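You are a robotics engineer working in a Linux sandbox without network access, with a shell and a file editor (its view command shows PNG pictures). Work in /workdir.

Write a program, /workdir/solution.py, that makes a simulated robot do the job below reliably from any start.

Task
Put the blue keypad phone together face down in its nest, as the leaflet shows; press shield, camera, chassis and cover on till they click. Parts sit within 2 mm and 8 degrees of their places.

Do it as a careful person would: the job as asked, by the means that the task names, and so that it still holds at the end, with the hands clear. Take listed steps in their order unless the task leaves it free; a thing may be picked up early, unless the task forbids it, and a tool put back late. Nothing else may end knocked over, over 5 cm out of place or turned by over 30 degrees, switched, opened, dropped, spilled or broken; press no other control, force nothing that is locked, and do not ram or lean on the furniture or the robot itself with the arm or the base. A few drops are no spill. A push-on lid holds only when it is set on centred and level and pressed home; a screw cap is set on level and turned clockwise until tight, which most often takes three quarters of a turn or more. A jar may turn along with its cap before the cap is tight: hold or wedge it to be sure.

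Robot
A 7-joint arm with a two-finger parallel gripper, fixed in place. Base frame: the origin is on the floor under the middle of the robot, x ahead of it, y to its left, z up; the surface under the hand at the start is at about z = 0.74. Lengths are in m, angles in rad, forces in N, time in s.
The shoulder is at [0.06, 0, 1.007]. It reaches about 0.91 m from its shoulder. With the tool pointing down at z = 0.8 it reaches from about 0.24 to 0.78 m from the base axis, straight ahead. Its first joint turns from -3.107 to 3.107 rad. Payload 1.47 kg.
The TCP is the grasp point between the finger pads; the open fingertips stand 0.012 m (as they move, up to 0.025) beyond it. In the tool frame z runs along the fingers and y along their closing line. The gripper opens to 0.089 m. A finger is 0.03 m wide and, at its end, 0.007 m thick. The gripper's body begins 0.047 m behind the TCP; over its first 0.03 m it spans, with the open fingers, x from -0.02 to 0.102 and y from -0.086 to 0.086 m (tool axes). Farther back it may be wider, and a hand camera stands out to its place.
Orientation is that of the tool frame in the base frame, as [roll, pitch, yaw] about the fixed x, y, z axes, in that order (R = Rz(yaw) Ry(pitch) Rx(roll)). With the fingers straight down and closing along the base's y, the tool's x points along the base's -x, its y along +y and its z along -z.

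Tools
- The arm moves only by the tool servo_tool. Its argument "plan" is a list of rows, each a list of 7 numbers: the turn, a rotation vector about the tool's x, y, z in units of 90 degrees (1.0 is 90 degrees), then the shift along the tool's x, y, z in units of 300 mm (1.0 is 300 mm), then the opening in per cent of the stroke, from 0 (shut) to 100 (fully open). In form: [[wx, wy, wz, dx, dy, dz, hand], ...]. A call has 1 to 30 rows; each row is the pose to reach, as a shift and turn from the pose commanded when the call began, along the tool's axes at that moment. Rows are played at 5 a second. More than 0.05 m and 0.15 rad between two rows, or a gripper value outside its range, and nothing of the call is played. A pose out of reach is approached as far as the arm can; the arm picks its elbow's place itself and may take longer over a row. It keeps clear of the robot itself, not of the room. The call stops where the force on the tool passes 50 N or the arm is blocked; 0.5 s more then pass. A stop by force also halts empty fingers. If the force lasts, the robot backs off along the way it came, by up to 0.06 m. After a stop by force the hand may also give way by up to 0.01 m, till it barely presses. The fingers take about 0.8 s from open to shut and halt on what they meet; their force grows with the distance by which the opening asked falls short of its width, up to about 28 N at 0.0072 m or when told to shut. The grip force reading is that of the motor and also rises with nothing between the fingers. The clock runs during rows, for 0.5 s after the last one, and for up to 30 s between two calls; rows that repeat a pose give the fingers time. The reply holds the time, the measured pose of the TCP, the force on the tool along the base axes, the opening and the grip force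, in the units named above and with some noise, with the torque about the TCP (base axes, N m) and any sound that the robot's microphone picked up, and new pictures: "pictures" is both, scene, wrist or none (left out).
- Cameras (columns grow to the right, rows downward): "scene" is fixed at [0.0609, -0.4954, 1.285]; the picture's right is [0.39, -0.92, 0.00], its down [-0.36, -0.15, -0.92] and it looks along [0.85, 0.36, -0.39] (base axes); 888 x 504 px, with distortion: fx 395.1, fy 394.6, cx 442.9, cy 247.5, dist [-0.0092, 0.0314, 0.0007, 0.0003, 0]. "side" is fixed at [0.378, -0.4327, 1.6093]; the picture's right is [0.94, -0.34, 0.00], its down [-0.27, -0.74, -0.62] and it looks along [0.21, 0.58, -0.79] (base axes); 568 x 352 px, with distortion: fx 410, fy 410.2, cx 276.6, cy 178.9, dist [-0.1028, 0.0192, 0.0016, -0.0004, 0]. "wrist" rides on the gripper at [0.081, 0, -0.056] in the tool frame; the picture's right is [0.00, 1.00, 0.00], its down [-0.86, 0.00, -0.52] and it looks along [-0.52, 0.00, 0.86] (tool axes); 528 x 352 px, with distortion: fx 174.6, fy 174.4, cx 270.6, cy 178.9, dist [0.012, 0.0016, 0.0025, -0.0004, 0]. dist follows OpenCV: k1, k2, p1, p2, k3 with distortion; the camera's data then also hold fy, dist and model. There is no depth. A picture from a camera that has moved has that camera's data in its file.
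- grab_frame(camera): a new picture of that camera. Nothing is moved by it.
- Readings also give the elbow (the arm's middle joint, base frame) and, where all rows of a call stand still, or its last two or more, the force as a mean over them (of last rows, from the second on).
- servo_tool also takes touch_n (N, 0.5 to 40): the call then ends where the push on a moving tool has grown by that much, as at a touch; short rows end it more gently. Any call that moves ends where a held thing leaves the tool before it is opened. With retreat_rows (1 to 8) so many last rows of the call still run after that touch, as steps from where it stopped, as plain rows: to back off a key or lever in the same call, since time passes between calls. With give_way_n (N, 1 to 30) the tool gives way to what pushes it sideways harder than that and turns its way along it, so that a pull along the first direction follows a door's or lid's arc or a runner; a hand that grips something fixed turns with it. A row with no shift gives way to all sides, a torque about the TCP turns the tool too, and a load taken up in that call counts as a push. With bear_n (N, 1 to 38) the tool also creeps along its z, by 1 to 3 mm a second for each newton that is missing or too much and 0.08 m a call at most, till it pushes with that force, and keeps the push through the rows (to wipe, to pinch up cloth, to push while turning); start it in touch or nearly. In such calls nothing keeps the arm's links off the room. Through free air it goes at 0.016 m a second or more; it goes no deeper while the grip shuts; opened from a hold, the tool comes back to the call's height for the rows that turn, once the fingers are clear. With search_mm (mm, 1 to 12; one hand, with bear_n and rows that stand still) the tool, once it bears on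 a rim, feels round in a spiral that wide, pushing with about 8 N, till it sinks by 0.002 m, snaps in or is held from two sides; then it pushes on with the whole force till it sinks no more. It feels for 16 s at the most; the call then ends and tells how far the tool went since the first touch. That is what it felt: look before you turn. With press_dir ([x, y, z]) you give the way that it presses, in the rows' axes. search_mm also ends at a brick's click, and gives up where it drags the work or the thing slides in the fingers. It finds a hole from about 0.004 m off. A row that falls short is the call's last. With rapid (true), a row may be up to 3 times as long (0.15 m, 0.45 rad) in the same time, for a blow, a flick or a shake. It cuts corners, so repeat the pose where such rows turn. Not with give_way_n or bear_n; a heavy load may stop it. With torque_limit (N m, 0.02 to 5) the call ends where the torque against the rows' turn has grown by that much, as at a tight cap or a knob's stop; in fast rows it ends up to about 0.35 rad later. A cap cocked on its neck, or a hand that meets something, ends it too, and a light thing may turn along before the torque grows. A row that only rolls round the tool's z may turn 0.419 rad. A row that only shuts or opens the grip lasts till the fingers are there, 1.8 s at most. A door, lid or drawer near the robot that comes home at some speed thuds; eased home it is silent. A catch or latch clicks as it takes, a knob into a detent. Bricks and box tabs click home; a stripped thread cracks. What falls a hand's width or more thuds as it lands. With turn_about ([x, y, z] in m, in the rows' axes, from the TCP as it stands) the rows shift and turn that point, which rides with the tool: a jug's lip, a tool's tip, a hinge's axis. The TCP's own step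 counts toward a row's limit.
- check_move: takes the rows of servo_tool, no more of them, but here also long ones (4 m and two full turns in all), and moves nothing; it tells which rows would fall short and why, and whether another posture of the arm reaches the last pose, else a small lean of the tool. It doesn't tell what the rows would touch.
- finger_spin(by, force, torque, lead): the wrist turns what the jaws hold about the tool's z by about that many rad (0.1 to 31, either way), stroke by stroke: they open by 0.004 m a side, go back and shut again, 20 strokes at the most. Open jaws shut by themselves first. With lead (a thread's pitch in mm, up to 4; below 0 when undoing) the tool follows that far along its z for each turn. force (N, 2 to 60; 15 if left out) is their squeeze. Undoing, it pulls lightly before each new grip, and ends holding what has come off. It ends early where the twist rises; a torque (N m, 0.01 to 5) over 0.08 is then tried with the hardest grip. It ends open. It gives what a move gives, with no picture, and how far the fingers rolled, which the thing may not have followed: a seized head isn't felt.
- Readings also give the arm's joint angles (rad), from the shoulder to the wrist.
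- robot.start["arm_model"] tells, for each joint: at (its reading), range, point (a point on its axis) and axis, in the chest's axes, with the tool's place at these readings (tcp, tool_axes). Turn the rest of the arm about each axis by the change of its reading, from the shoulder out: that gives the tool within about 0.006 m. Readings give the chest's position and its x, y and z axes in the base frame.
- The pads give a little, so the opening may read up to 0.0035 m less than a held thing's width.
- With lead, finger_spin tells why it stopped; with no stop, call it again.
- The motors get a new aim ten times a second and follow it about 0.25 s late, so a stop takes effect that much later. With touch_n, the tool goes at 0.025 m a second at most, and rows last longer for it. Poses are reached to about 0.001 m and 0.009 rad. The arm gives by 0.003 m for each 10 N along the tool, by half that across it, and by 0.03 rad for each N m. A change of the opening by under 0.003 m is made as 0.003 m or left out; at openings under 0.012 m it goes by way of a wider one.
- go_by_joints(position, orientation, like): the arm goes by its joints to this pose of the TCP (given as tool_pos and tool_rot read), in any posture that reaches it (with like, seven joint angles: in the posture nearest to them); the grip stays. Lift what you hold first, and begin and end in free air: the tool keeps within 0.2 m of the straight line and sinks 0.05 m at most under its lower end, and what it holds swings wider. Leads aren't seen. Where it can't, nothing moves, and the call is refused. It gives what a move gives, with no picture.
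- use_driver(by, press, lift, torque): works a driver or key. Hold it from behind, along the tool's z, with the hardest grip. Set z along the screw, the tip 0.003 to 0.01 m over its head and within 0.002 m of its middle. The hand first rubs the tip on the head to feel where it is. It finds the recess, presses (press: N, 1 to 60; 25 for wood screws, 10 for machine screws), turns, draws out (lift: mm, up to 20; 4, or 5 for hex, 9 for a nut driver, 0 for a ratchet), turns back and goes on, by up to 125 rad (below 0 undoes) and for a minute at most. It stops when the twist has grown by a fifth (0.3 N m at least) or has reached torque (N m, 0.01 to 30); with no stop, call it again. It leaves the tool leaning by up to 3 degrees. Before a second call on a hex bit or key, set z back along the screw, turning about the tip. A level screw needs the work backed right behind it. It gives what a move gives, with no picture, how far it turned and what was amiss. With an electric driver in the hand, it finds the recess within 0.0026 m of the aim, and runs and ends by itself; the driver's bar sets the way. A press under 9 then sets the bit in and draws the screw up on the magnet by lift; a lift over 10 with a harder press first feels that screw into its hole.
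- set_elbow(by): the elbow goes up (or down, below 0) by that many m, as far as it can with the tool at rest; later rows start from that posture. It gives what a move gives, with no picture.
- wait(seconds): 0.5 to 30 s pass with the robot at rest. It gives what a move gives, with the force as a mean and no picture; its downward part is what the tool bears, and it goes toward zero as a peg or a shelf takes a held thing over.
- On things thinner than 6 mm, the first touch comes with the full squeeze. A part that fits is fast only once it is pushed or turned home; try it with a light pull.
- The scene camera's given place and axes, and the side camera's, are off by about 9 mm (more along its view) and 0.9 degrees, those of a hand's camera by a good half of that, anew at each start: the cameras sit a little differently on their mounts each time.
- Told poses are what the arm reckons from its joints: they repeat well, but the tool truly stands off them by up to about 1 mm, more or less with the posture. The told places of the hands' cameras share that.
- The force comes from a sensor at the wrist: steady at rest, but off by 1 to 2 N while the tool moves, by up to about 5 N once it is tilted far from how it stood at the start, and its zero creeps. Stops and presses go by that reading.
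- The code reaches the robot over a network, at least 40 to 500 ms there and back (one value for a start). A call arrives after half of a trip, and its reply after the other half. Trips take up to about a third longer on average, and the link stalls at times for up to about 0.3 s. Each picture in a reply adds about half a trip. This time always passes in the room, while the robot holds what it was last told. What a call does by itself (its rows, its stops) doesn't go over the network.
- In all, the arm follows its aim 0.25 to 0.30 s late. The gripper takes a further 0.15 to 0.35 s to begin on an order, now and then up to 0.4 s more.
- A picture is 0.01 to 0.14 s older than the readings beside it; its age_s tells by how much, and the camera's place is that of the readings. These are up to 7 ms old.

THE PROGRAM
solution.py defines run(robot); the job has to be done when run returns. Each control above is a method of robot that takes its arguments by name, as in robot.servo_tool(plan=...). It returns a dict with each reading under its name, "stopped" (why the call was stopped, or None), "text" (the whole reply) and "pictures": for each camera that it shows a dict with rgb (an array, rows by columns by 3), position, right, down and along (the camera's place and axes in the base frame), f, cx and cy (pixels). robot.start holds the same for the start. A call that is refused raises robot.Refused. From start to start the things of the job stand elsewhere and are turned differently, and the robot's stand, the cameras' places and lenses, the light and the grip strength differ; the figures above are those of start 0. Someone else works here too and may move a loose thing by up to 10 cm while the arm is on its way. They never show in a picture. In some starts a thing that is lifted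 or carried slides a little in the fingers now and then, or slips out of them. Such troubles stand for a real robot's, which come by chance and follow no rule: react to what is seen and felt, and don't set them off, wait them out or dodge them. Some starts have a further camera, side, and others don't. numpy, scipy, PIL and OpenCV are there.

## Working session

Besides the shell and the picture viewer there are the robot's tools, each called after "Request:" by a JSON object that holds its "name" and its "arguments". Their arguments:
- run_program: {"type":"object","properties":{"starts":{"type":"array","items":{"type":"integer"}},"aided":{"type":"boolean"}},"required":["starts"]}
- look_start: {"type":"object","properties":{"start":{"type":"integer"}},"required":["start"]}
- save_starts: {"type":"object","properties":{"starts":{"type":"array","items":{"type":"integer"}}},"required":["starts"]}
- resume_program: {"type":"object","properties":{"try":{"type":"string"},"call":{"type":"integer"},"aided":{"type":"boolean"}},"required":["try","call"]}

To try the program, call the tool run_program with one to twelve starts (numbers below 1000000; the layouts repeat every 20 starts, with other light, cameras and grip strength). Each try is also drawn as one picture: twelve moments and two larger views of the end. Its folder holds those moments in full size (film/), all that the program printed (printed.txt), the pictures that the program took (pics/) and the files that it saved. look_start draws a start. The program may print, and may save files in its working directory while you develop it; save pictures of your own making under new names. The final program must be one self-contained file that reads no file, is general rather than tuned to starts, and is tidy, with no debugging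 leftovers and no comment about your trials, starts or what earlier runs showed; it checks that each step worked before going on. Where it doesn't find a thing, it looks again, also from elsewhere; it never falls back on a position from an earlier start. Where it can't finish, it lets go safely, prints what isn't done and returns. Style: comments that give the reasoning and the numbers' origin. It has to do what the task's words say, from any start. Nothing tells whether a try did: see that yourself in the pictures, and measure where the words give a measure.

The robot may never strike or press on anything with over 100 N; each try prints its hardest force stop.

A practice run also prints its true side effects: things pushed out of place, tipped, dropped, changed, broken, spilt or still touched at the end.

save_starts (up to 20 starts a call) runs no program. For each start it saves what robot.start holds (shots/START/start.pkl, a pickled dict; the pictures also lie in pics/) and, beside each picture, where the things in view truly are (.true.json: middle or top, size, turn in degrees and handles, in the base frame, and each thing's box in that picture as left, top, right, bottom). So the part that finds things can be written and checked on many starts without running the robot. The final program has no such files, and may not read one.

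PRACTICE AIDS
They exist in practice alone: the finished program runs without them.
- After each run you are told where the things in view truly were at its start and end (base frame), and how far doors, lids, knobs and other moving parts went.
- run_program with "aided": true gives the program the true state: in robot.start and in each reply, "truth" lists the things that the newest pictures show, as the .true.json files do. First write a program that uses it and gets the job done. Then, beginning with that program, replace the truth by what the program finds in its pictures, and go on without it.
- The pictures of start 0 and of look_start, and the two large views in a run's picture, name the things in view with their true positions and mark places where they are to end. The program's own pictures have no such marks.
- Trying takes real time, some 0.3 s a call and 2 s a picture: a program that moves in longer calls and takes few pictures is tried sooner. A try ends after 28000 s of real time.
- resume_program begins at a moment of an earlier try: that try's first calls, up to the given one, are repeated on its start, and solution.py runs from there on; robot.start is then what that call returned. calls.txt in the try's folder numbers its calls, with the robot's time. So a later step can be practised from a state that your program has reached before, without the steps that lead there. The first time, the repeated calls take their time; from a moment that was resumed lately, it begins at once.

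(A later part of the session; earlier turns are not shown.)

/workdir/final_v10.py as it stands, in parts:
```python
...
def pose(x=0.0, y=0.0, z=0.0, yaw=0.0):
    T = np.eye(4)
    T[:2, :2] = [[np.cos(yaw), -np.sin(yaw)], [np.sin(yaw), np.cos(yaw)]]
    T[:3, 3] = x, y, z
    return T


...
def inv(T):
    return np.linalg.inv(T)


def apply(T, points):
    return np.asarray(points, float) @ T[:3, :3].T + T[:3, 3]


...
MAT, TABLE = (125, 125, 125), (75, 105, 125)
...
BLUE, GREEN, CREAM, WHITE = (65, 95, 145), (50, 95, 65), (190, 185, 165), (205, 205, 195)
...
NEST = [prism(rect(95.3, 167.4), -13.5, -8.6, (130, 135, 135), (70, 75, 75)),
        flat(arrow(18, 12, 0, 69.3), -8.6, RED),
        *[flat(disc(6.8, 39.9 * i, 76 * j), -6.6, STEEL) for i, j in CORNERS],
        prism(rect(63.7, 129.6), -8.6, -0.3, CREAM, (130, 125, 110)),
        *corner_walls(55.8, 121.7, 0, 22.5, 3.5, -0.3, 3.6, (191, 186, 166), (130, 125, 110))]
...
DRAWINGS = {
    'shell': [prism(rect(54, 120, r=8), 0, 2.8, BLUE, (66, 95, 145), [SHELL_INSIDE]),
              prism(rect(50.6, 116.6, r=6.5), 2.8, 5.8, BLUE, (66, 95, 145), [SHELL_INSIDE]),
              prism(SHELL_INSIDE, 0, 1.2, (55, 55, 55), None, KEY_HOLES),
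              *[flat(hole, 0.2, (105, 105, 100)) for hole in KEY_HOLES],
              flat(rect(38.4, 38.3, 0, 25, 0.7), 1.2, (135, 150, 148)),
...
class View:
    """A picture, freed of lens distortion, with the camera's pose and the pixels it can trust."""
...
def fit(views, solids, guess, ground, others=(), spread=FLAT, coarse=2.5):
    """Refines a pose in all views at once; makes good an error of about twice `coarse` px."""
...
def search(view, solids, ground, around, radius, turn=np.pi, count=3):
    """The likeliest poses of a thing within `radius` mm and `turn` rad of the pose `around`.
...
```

```bash
cd /workdir && for d in runs/060_* runs/061_*; do echo "$d printed=$(wc -c < $d/printed.txt) pics=$(ls $d/pics/*.png | wc -l)"; done; cat runs/061_*/printed.txt | head -20; head -c 1500 runs/061_start173/calls.txt; echo; ls runs/061_start173/pics | head -12; ls runs/061_start173/pics | tail -4; f=$(ls runs/061_start173/pics/*wrist*.json | tail -1); head -c 700 $f; grep -c -i -E 'snap|click' runs/061_start173/calls.txt
```

```text
runs/060_start160 printed=0 pics=98
runs/060_start161 printed=0 pics=97
runs/060_start162 printed=0 pics=99
runs/060_start163 printed=0 pics=99
runs/060_start164 printed=0 pics=97
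runs/060_start165 printed=0 pics=98
runs/060_start166 printed=0 pics=101
runs/060_start167 printed=0 pics=108
runs/060_start168 printed=0 pics=97
runs/060_start169 printed=0 pics=100
runs/061_start170 printed=0 pics=99
runs/061_start171 printed=0 pics=99
runs/061_start172 printed=0 pics=103
runs/061_start173 printed=0 pics=99
runs/061_start174 printed=0 pics=100
runs/061_start175 printed=0 pics=107
runs/061_start176 printed=0 pics=103
runs/061_start177 printed=0 pics=100
runs/061_start178 printed=0 pics=99
runs/061_start319 printed=0 pics=101
1 4.4 s go_by_joints
2 5.6 s servo_tool
3 5.9 s grab_frame
4 9.2 s go_by_joints
5 11.2 s servo_tool
6 11.5 s grab_frame
7 14.6 s servo_tool
8 14.9 s grab_frame
9 18.9 s servo_tool
10 19.2 s grab_frame
11 24.1 s servo_tool
12 24.4 s grab_frame
13 31.3 s servo_tool
14 31.6 s grab_frame
15 37.2 s servo_tool
16 37.5 s grab_frame
17 40.6 s servo_tool
18 40.8 s grab_frame
19 44.0 s servo_tool
20 45.8 s servo_tool
21 48.9 s servo_tool
22 50.1 s servo_tool
23 52.3 s servo_tool
24 56.4 s servo_tool
25 58.2 s servo_tool
26 60.9 s servo_tool
27 62.2 s servo_tool
28 64.4 s servo_tool
29 69.1 s servo_tool
30 69.3 s grab_frame
31 71.7 s servo_tool
32 72.0 s grab_frame
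33 74.3 s servo_tool
34 74.7 s grab_frame
35 79.8 s servo_tool
36 80.1 s grab_frame
37 82.5 s servo_tool
38 82.8 s grab_frame
39 85.2 s servo_tool
40 85.5 s grab_frame
41 120.0 s servo_tool
42 120.3 s grab_frame
43 121.9 s servo_tool
44 122.2 s grab_frame
45 125.6 s servo_tool
46 127.3 s servo_tool
47 129.1 s servo_tool
48 131.4 s servo_tool
49 131.6 s grab_frame
50 134.0 s servo_tool
51 138.4 s servo_tool
52 140.3 s servo_tool
53 142.1 s servo_tool
54 143.9 s servo_tool
55 145.7 s servo_tool
56 147.6 s servo_tool
57 149.4 s servo_tool
58 151.2 s servo_tool
59 153.1 s servo_tool
60 155.2 s servo_tool
61 157.2 s servo_tool
62 157.5 s grab_frame
63 161.9 s servo_tool
64 163.7 s servo_tool
65 165.5 s servo_tool
66 167.5 s servo_tool
67 168.7 s servo_tool
68 170.9 s servo_tool
69 175.2 s servo_tool
70 175.4 s grab_frame
71 178.6 
000_scene.json
000_scene.png
000_side.json
000_side.png
000_wrist.json
000_wrist.png
004_wrist.json
004_wrist.png
008_wrist.json
008_wrist.png
010_wrist.json
010_wrist.png
551_wrist.json
551_wrist.png
571_wrist.json
571_wrist.png
{"position": [0.6849, -0.0054, 0.9008], "right": [-0.0048, -1.0, -0.0044], "down": [-0.9565, 0.0033, 0.2916], "along": [-0.2916, 0.0055, -0.9565], "f": 174.6, "cx": 270.6, "cy": 178.9, "fy": 174.4, "dist": [0.012, 0.0016, 0.0025, -0.0004, 0], "model": "radial", "age_s": 0.106}0
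```

```bash
mkdir -p /workdir/check && cd /workdir && cat > check/hidden.py <<'EOF'
import sys, glob, json, numpy as np, cv2
sys.path.insert(0, '/workdir')
from final_v10 import View, pose, inv, apply, fit, NEST, TABLE, DRAWINGS, search, GREEN
from PIL import Image

def load(f):
    d = json.load(open(f)); d['rgb'] = np.array(Image.open(f[:-5] + '.png').convert('RGB')); return View(d)

def montage(dirs, out):
    tiles = []
    for d in dirs:
        fs = sorted(glob.glob(d + '/pics/*_wrist.json'))
        # the last look is taken over the cover's top end, 42 mm ahead of the phone's middle
        last = load(fs[-1])
        yaw = np.arctan2(last.told[1, 0], last.told[0, 0])
        yaw = np.round(yaw / (np.pi / 4)) * np.pi / 4
        guess = pose(*last.told[:2, 3], 763, yaw) @ pose(0, -42)
        P = max((fit([last], DRAWINGS['cover'], T, TABLE) for _, T in search(last, DRAWINGS['cover'], TABLE, guess, 40, 0.1)), key=lambda f: f.score).pose
        P[2, 3] = 761
        seen = []
        for f in fs:
            c = 1000 * np.array(json.load(open(f))['position'])
            x, y, z = apply(inv(P), c)
            if abs(x) < 30 and -40 < y < 80 and z < 170:
                v = load(f)
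                plan, valid = v.plan(P, (70, 136), 0.25)
                mid = plan[270 + 70:270 + 130, 140 - 70:140 + 70].reshape(-1, 3)
                m = np.median(mid, 0)
                seen.append((f, y, plan, m[1] > 1.25 * m[0] and m[1] > 1.1 * m[2]))
        greens = [i for i, s in enumerate(seen) if s[3]]
        a, b = seen[greens[0] - 1], seen[greens[-1]]
        t = np.vstack([a[2], b[2]]).clip(0, 255).astype(np.uint8).copy()
        cv2.putText(t, d.split('start')[-1], (4, 22), 0, 0.8, (255, 255, 0), 2)
        tiles.append(t)
    Image.fromarray(np.hstack(tiles)).save(out)

ds = sorted(glob.glob('runs/061_*'))
montage(ds[:5], 'check/hidden_a.png'); montage(ds[5:], 'check/hidden_b.png')
montage([f'runs/060_start{n}' for n in (160, 161, 162, 163, 166)], 'check/hidden_c.png')
EOF
python check/hidden.py && ls check
```

```text
hidden.py
hidden_a.png
hidden_b.png
hidden_c.png
```

View /workdir/check/hidden_a.png

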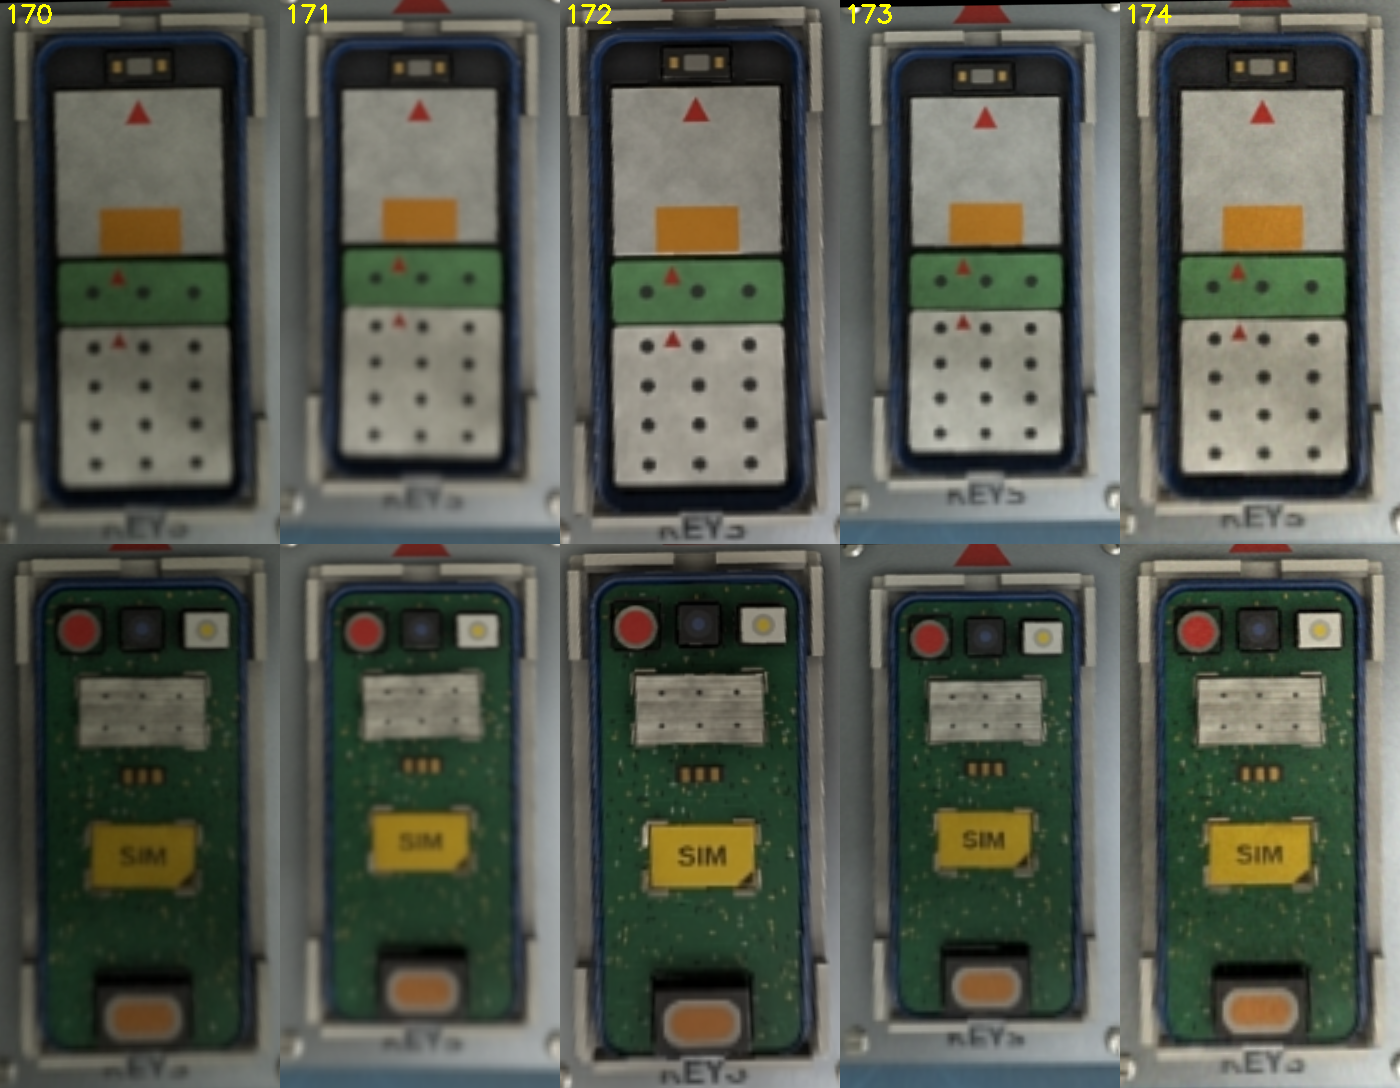

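View /workdir/check/hidden_b.png

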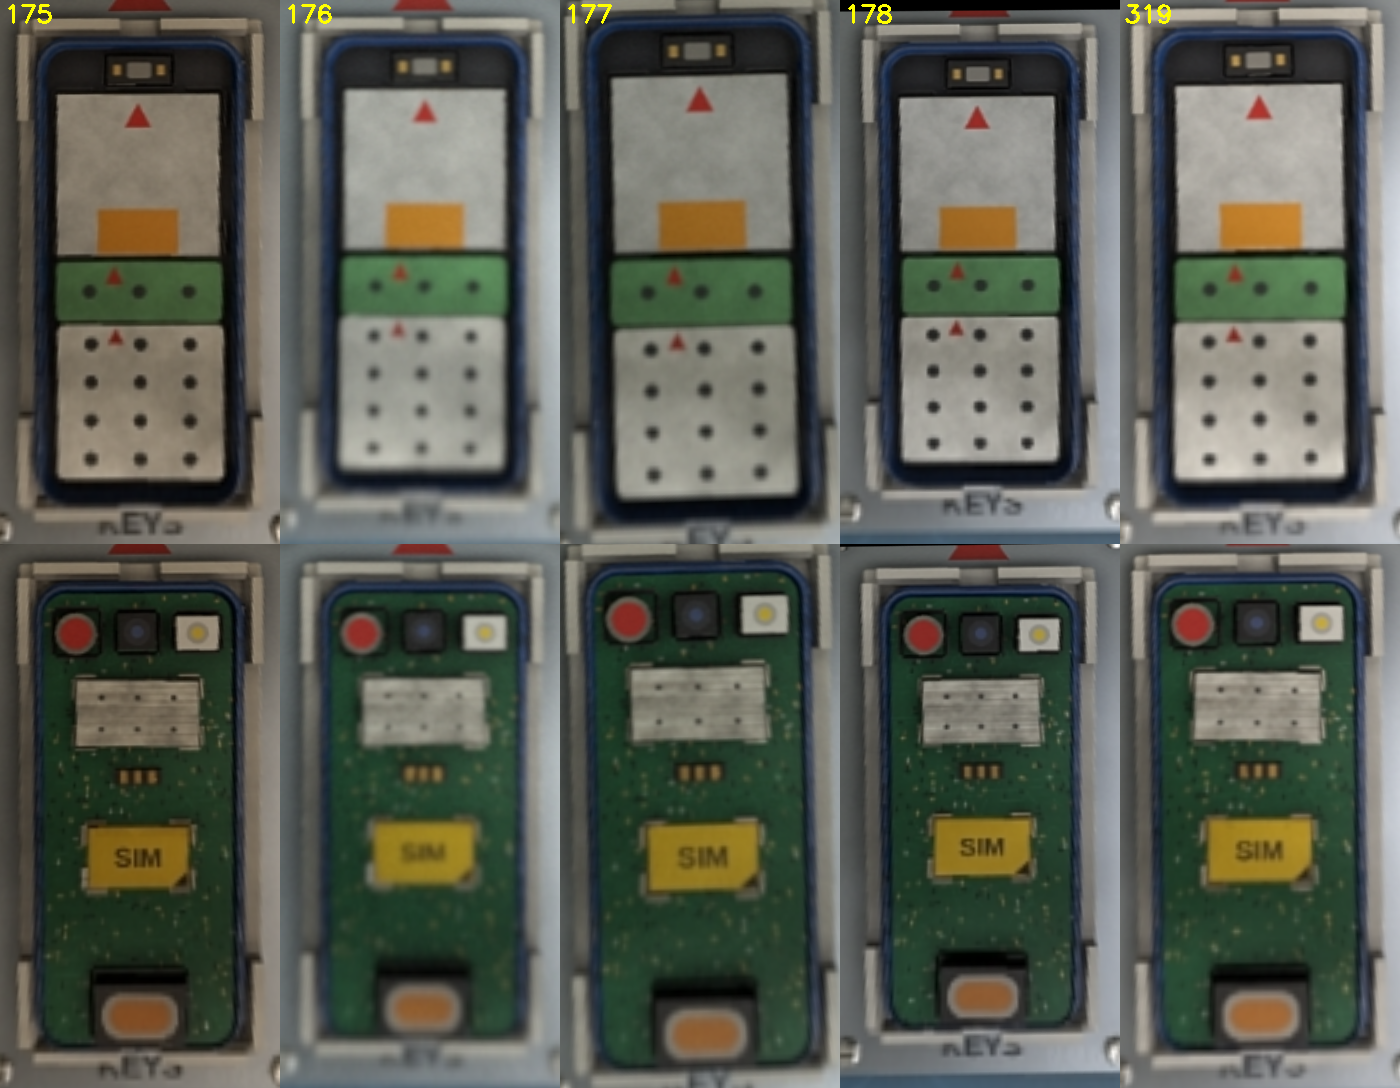

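View /workdir/check/hidden_c.png

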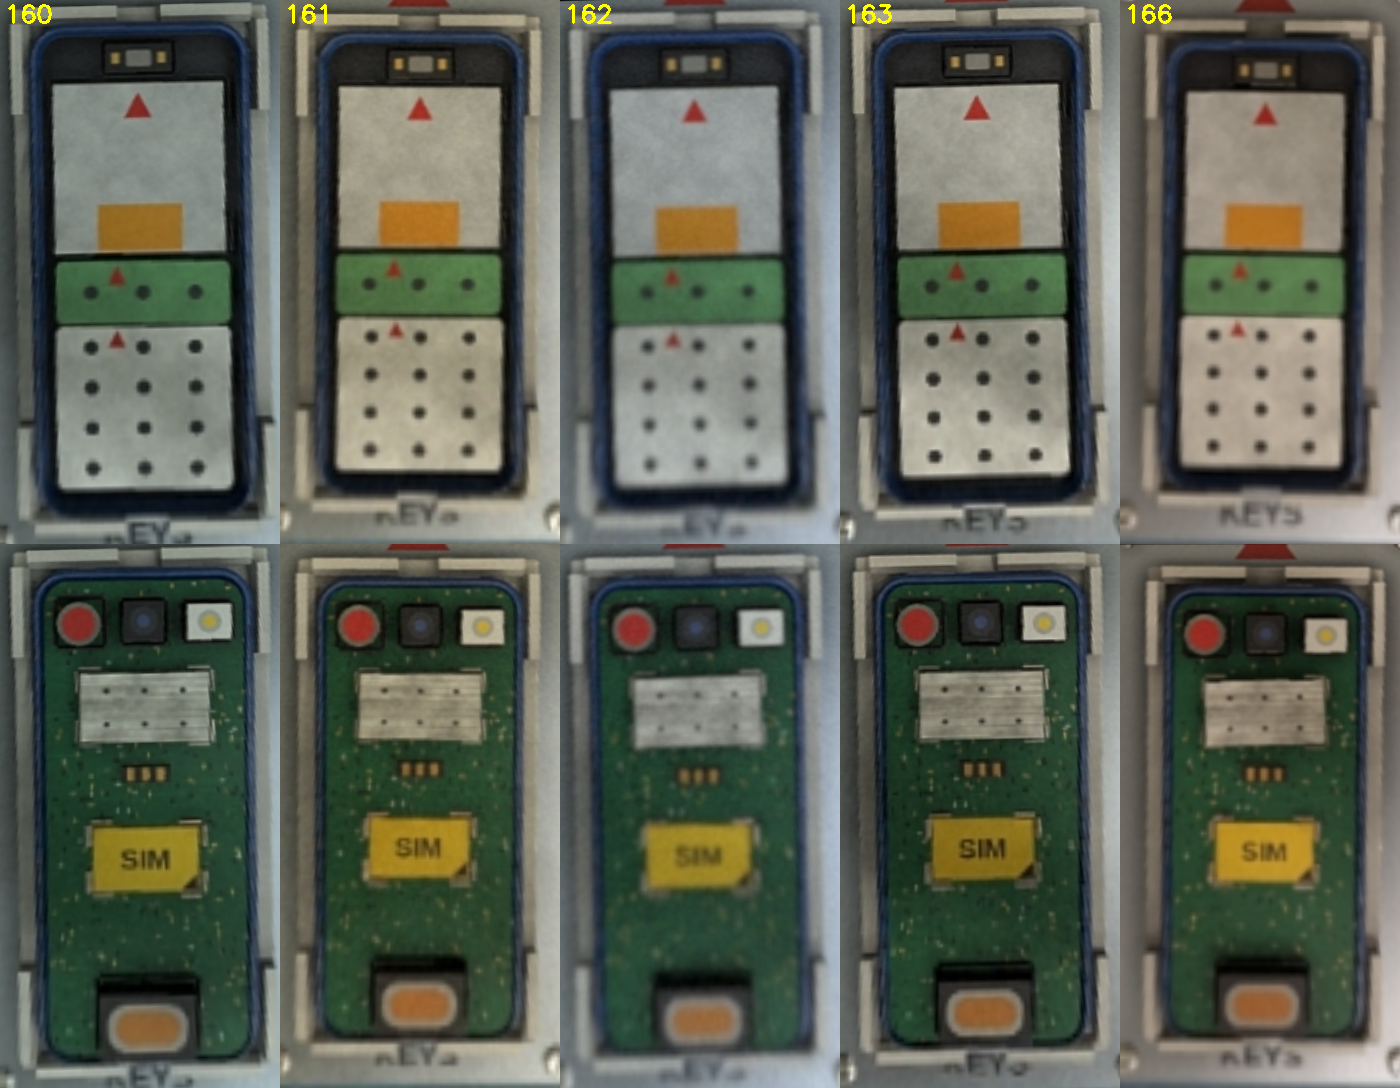

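```bash
cd /workdir && cmp solution.py runs/061_start319/solution.py && cmp solution.py runs/060_start160/solution.py && echo identical; grep -n -E 'truth|open\(|pickle|imwrite|\.save\(' solution.py || echo "no file access, no aids"
```

```text
identical
1253:            # ends of a long push fit are seen only to 2 mm or so, but its click tells the truth.
```

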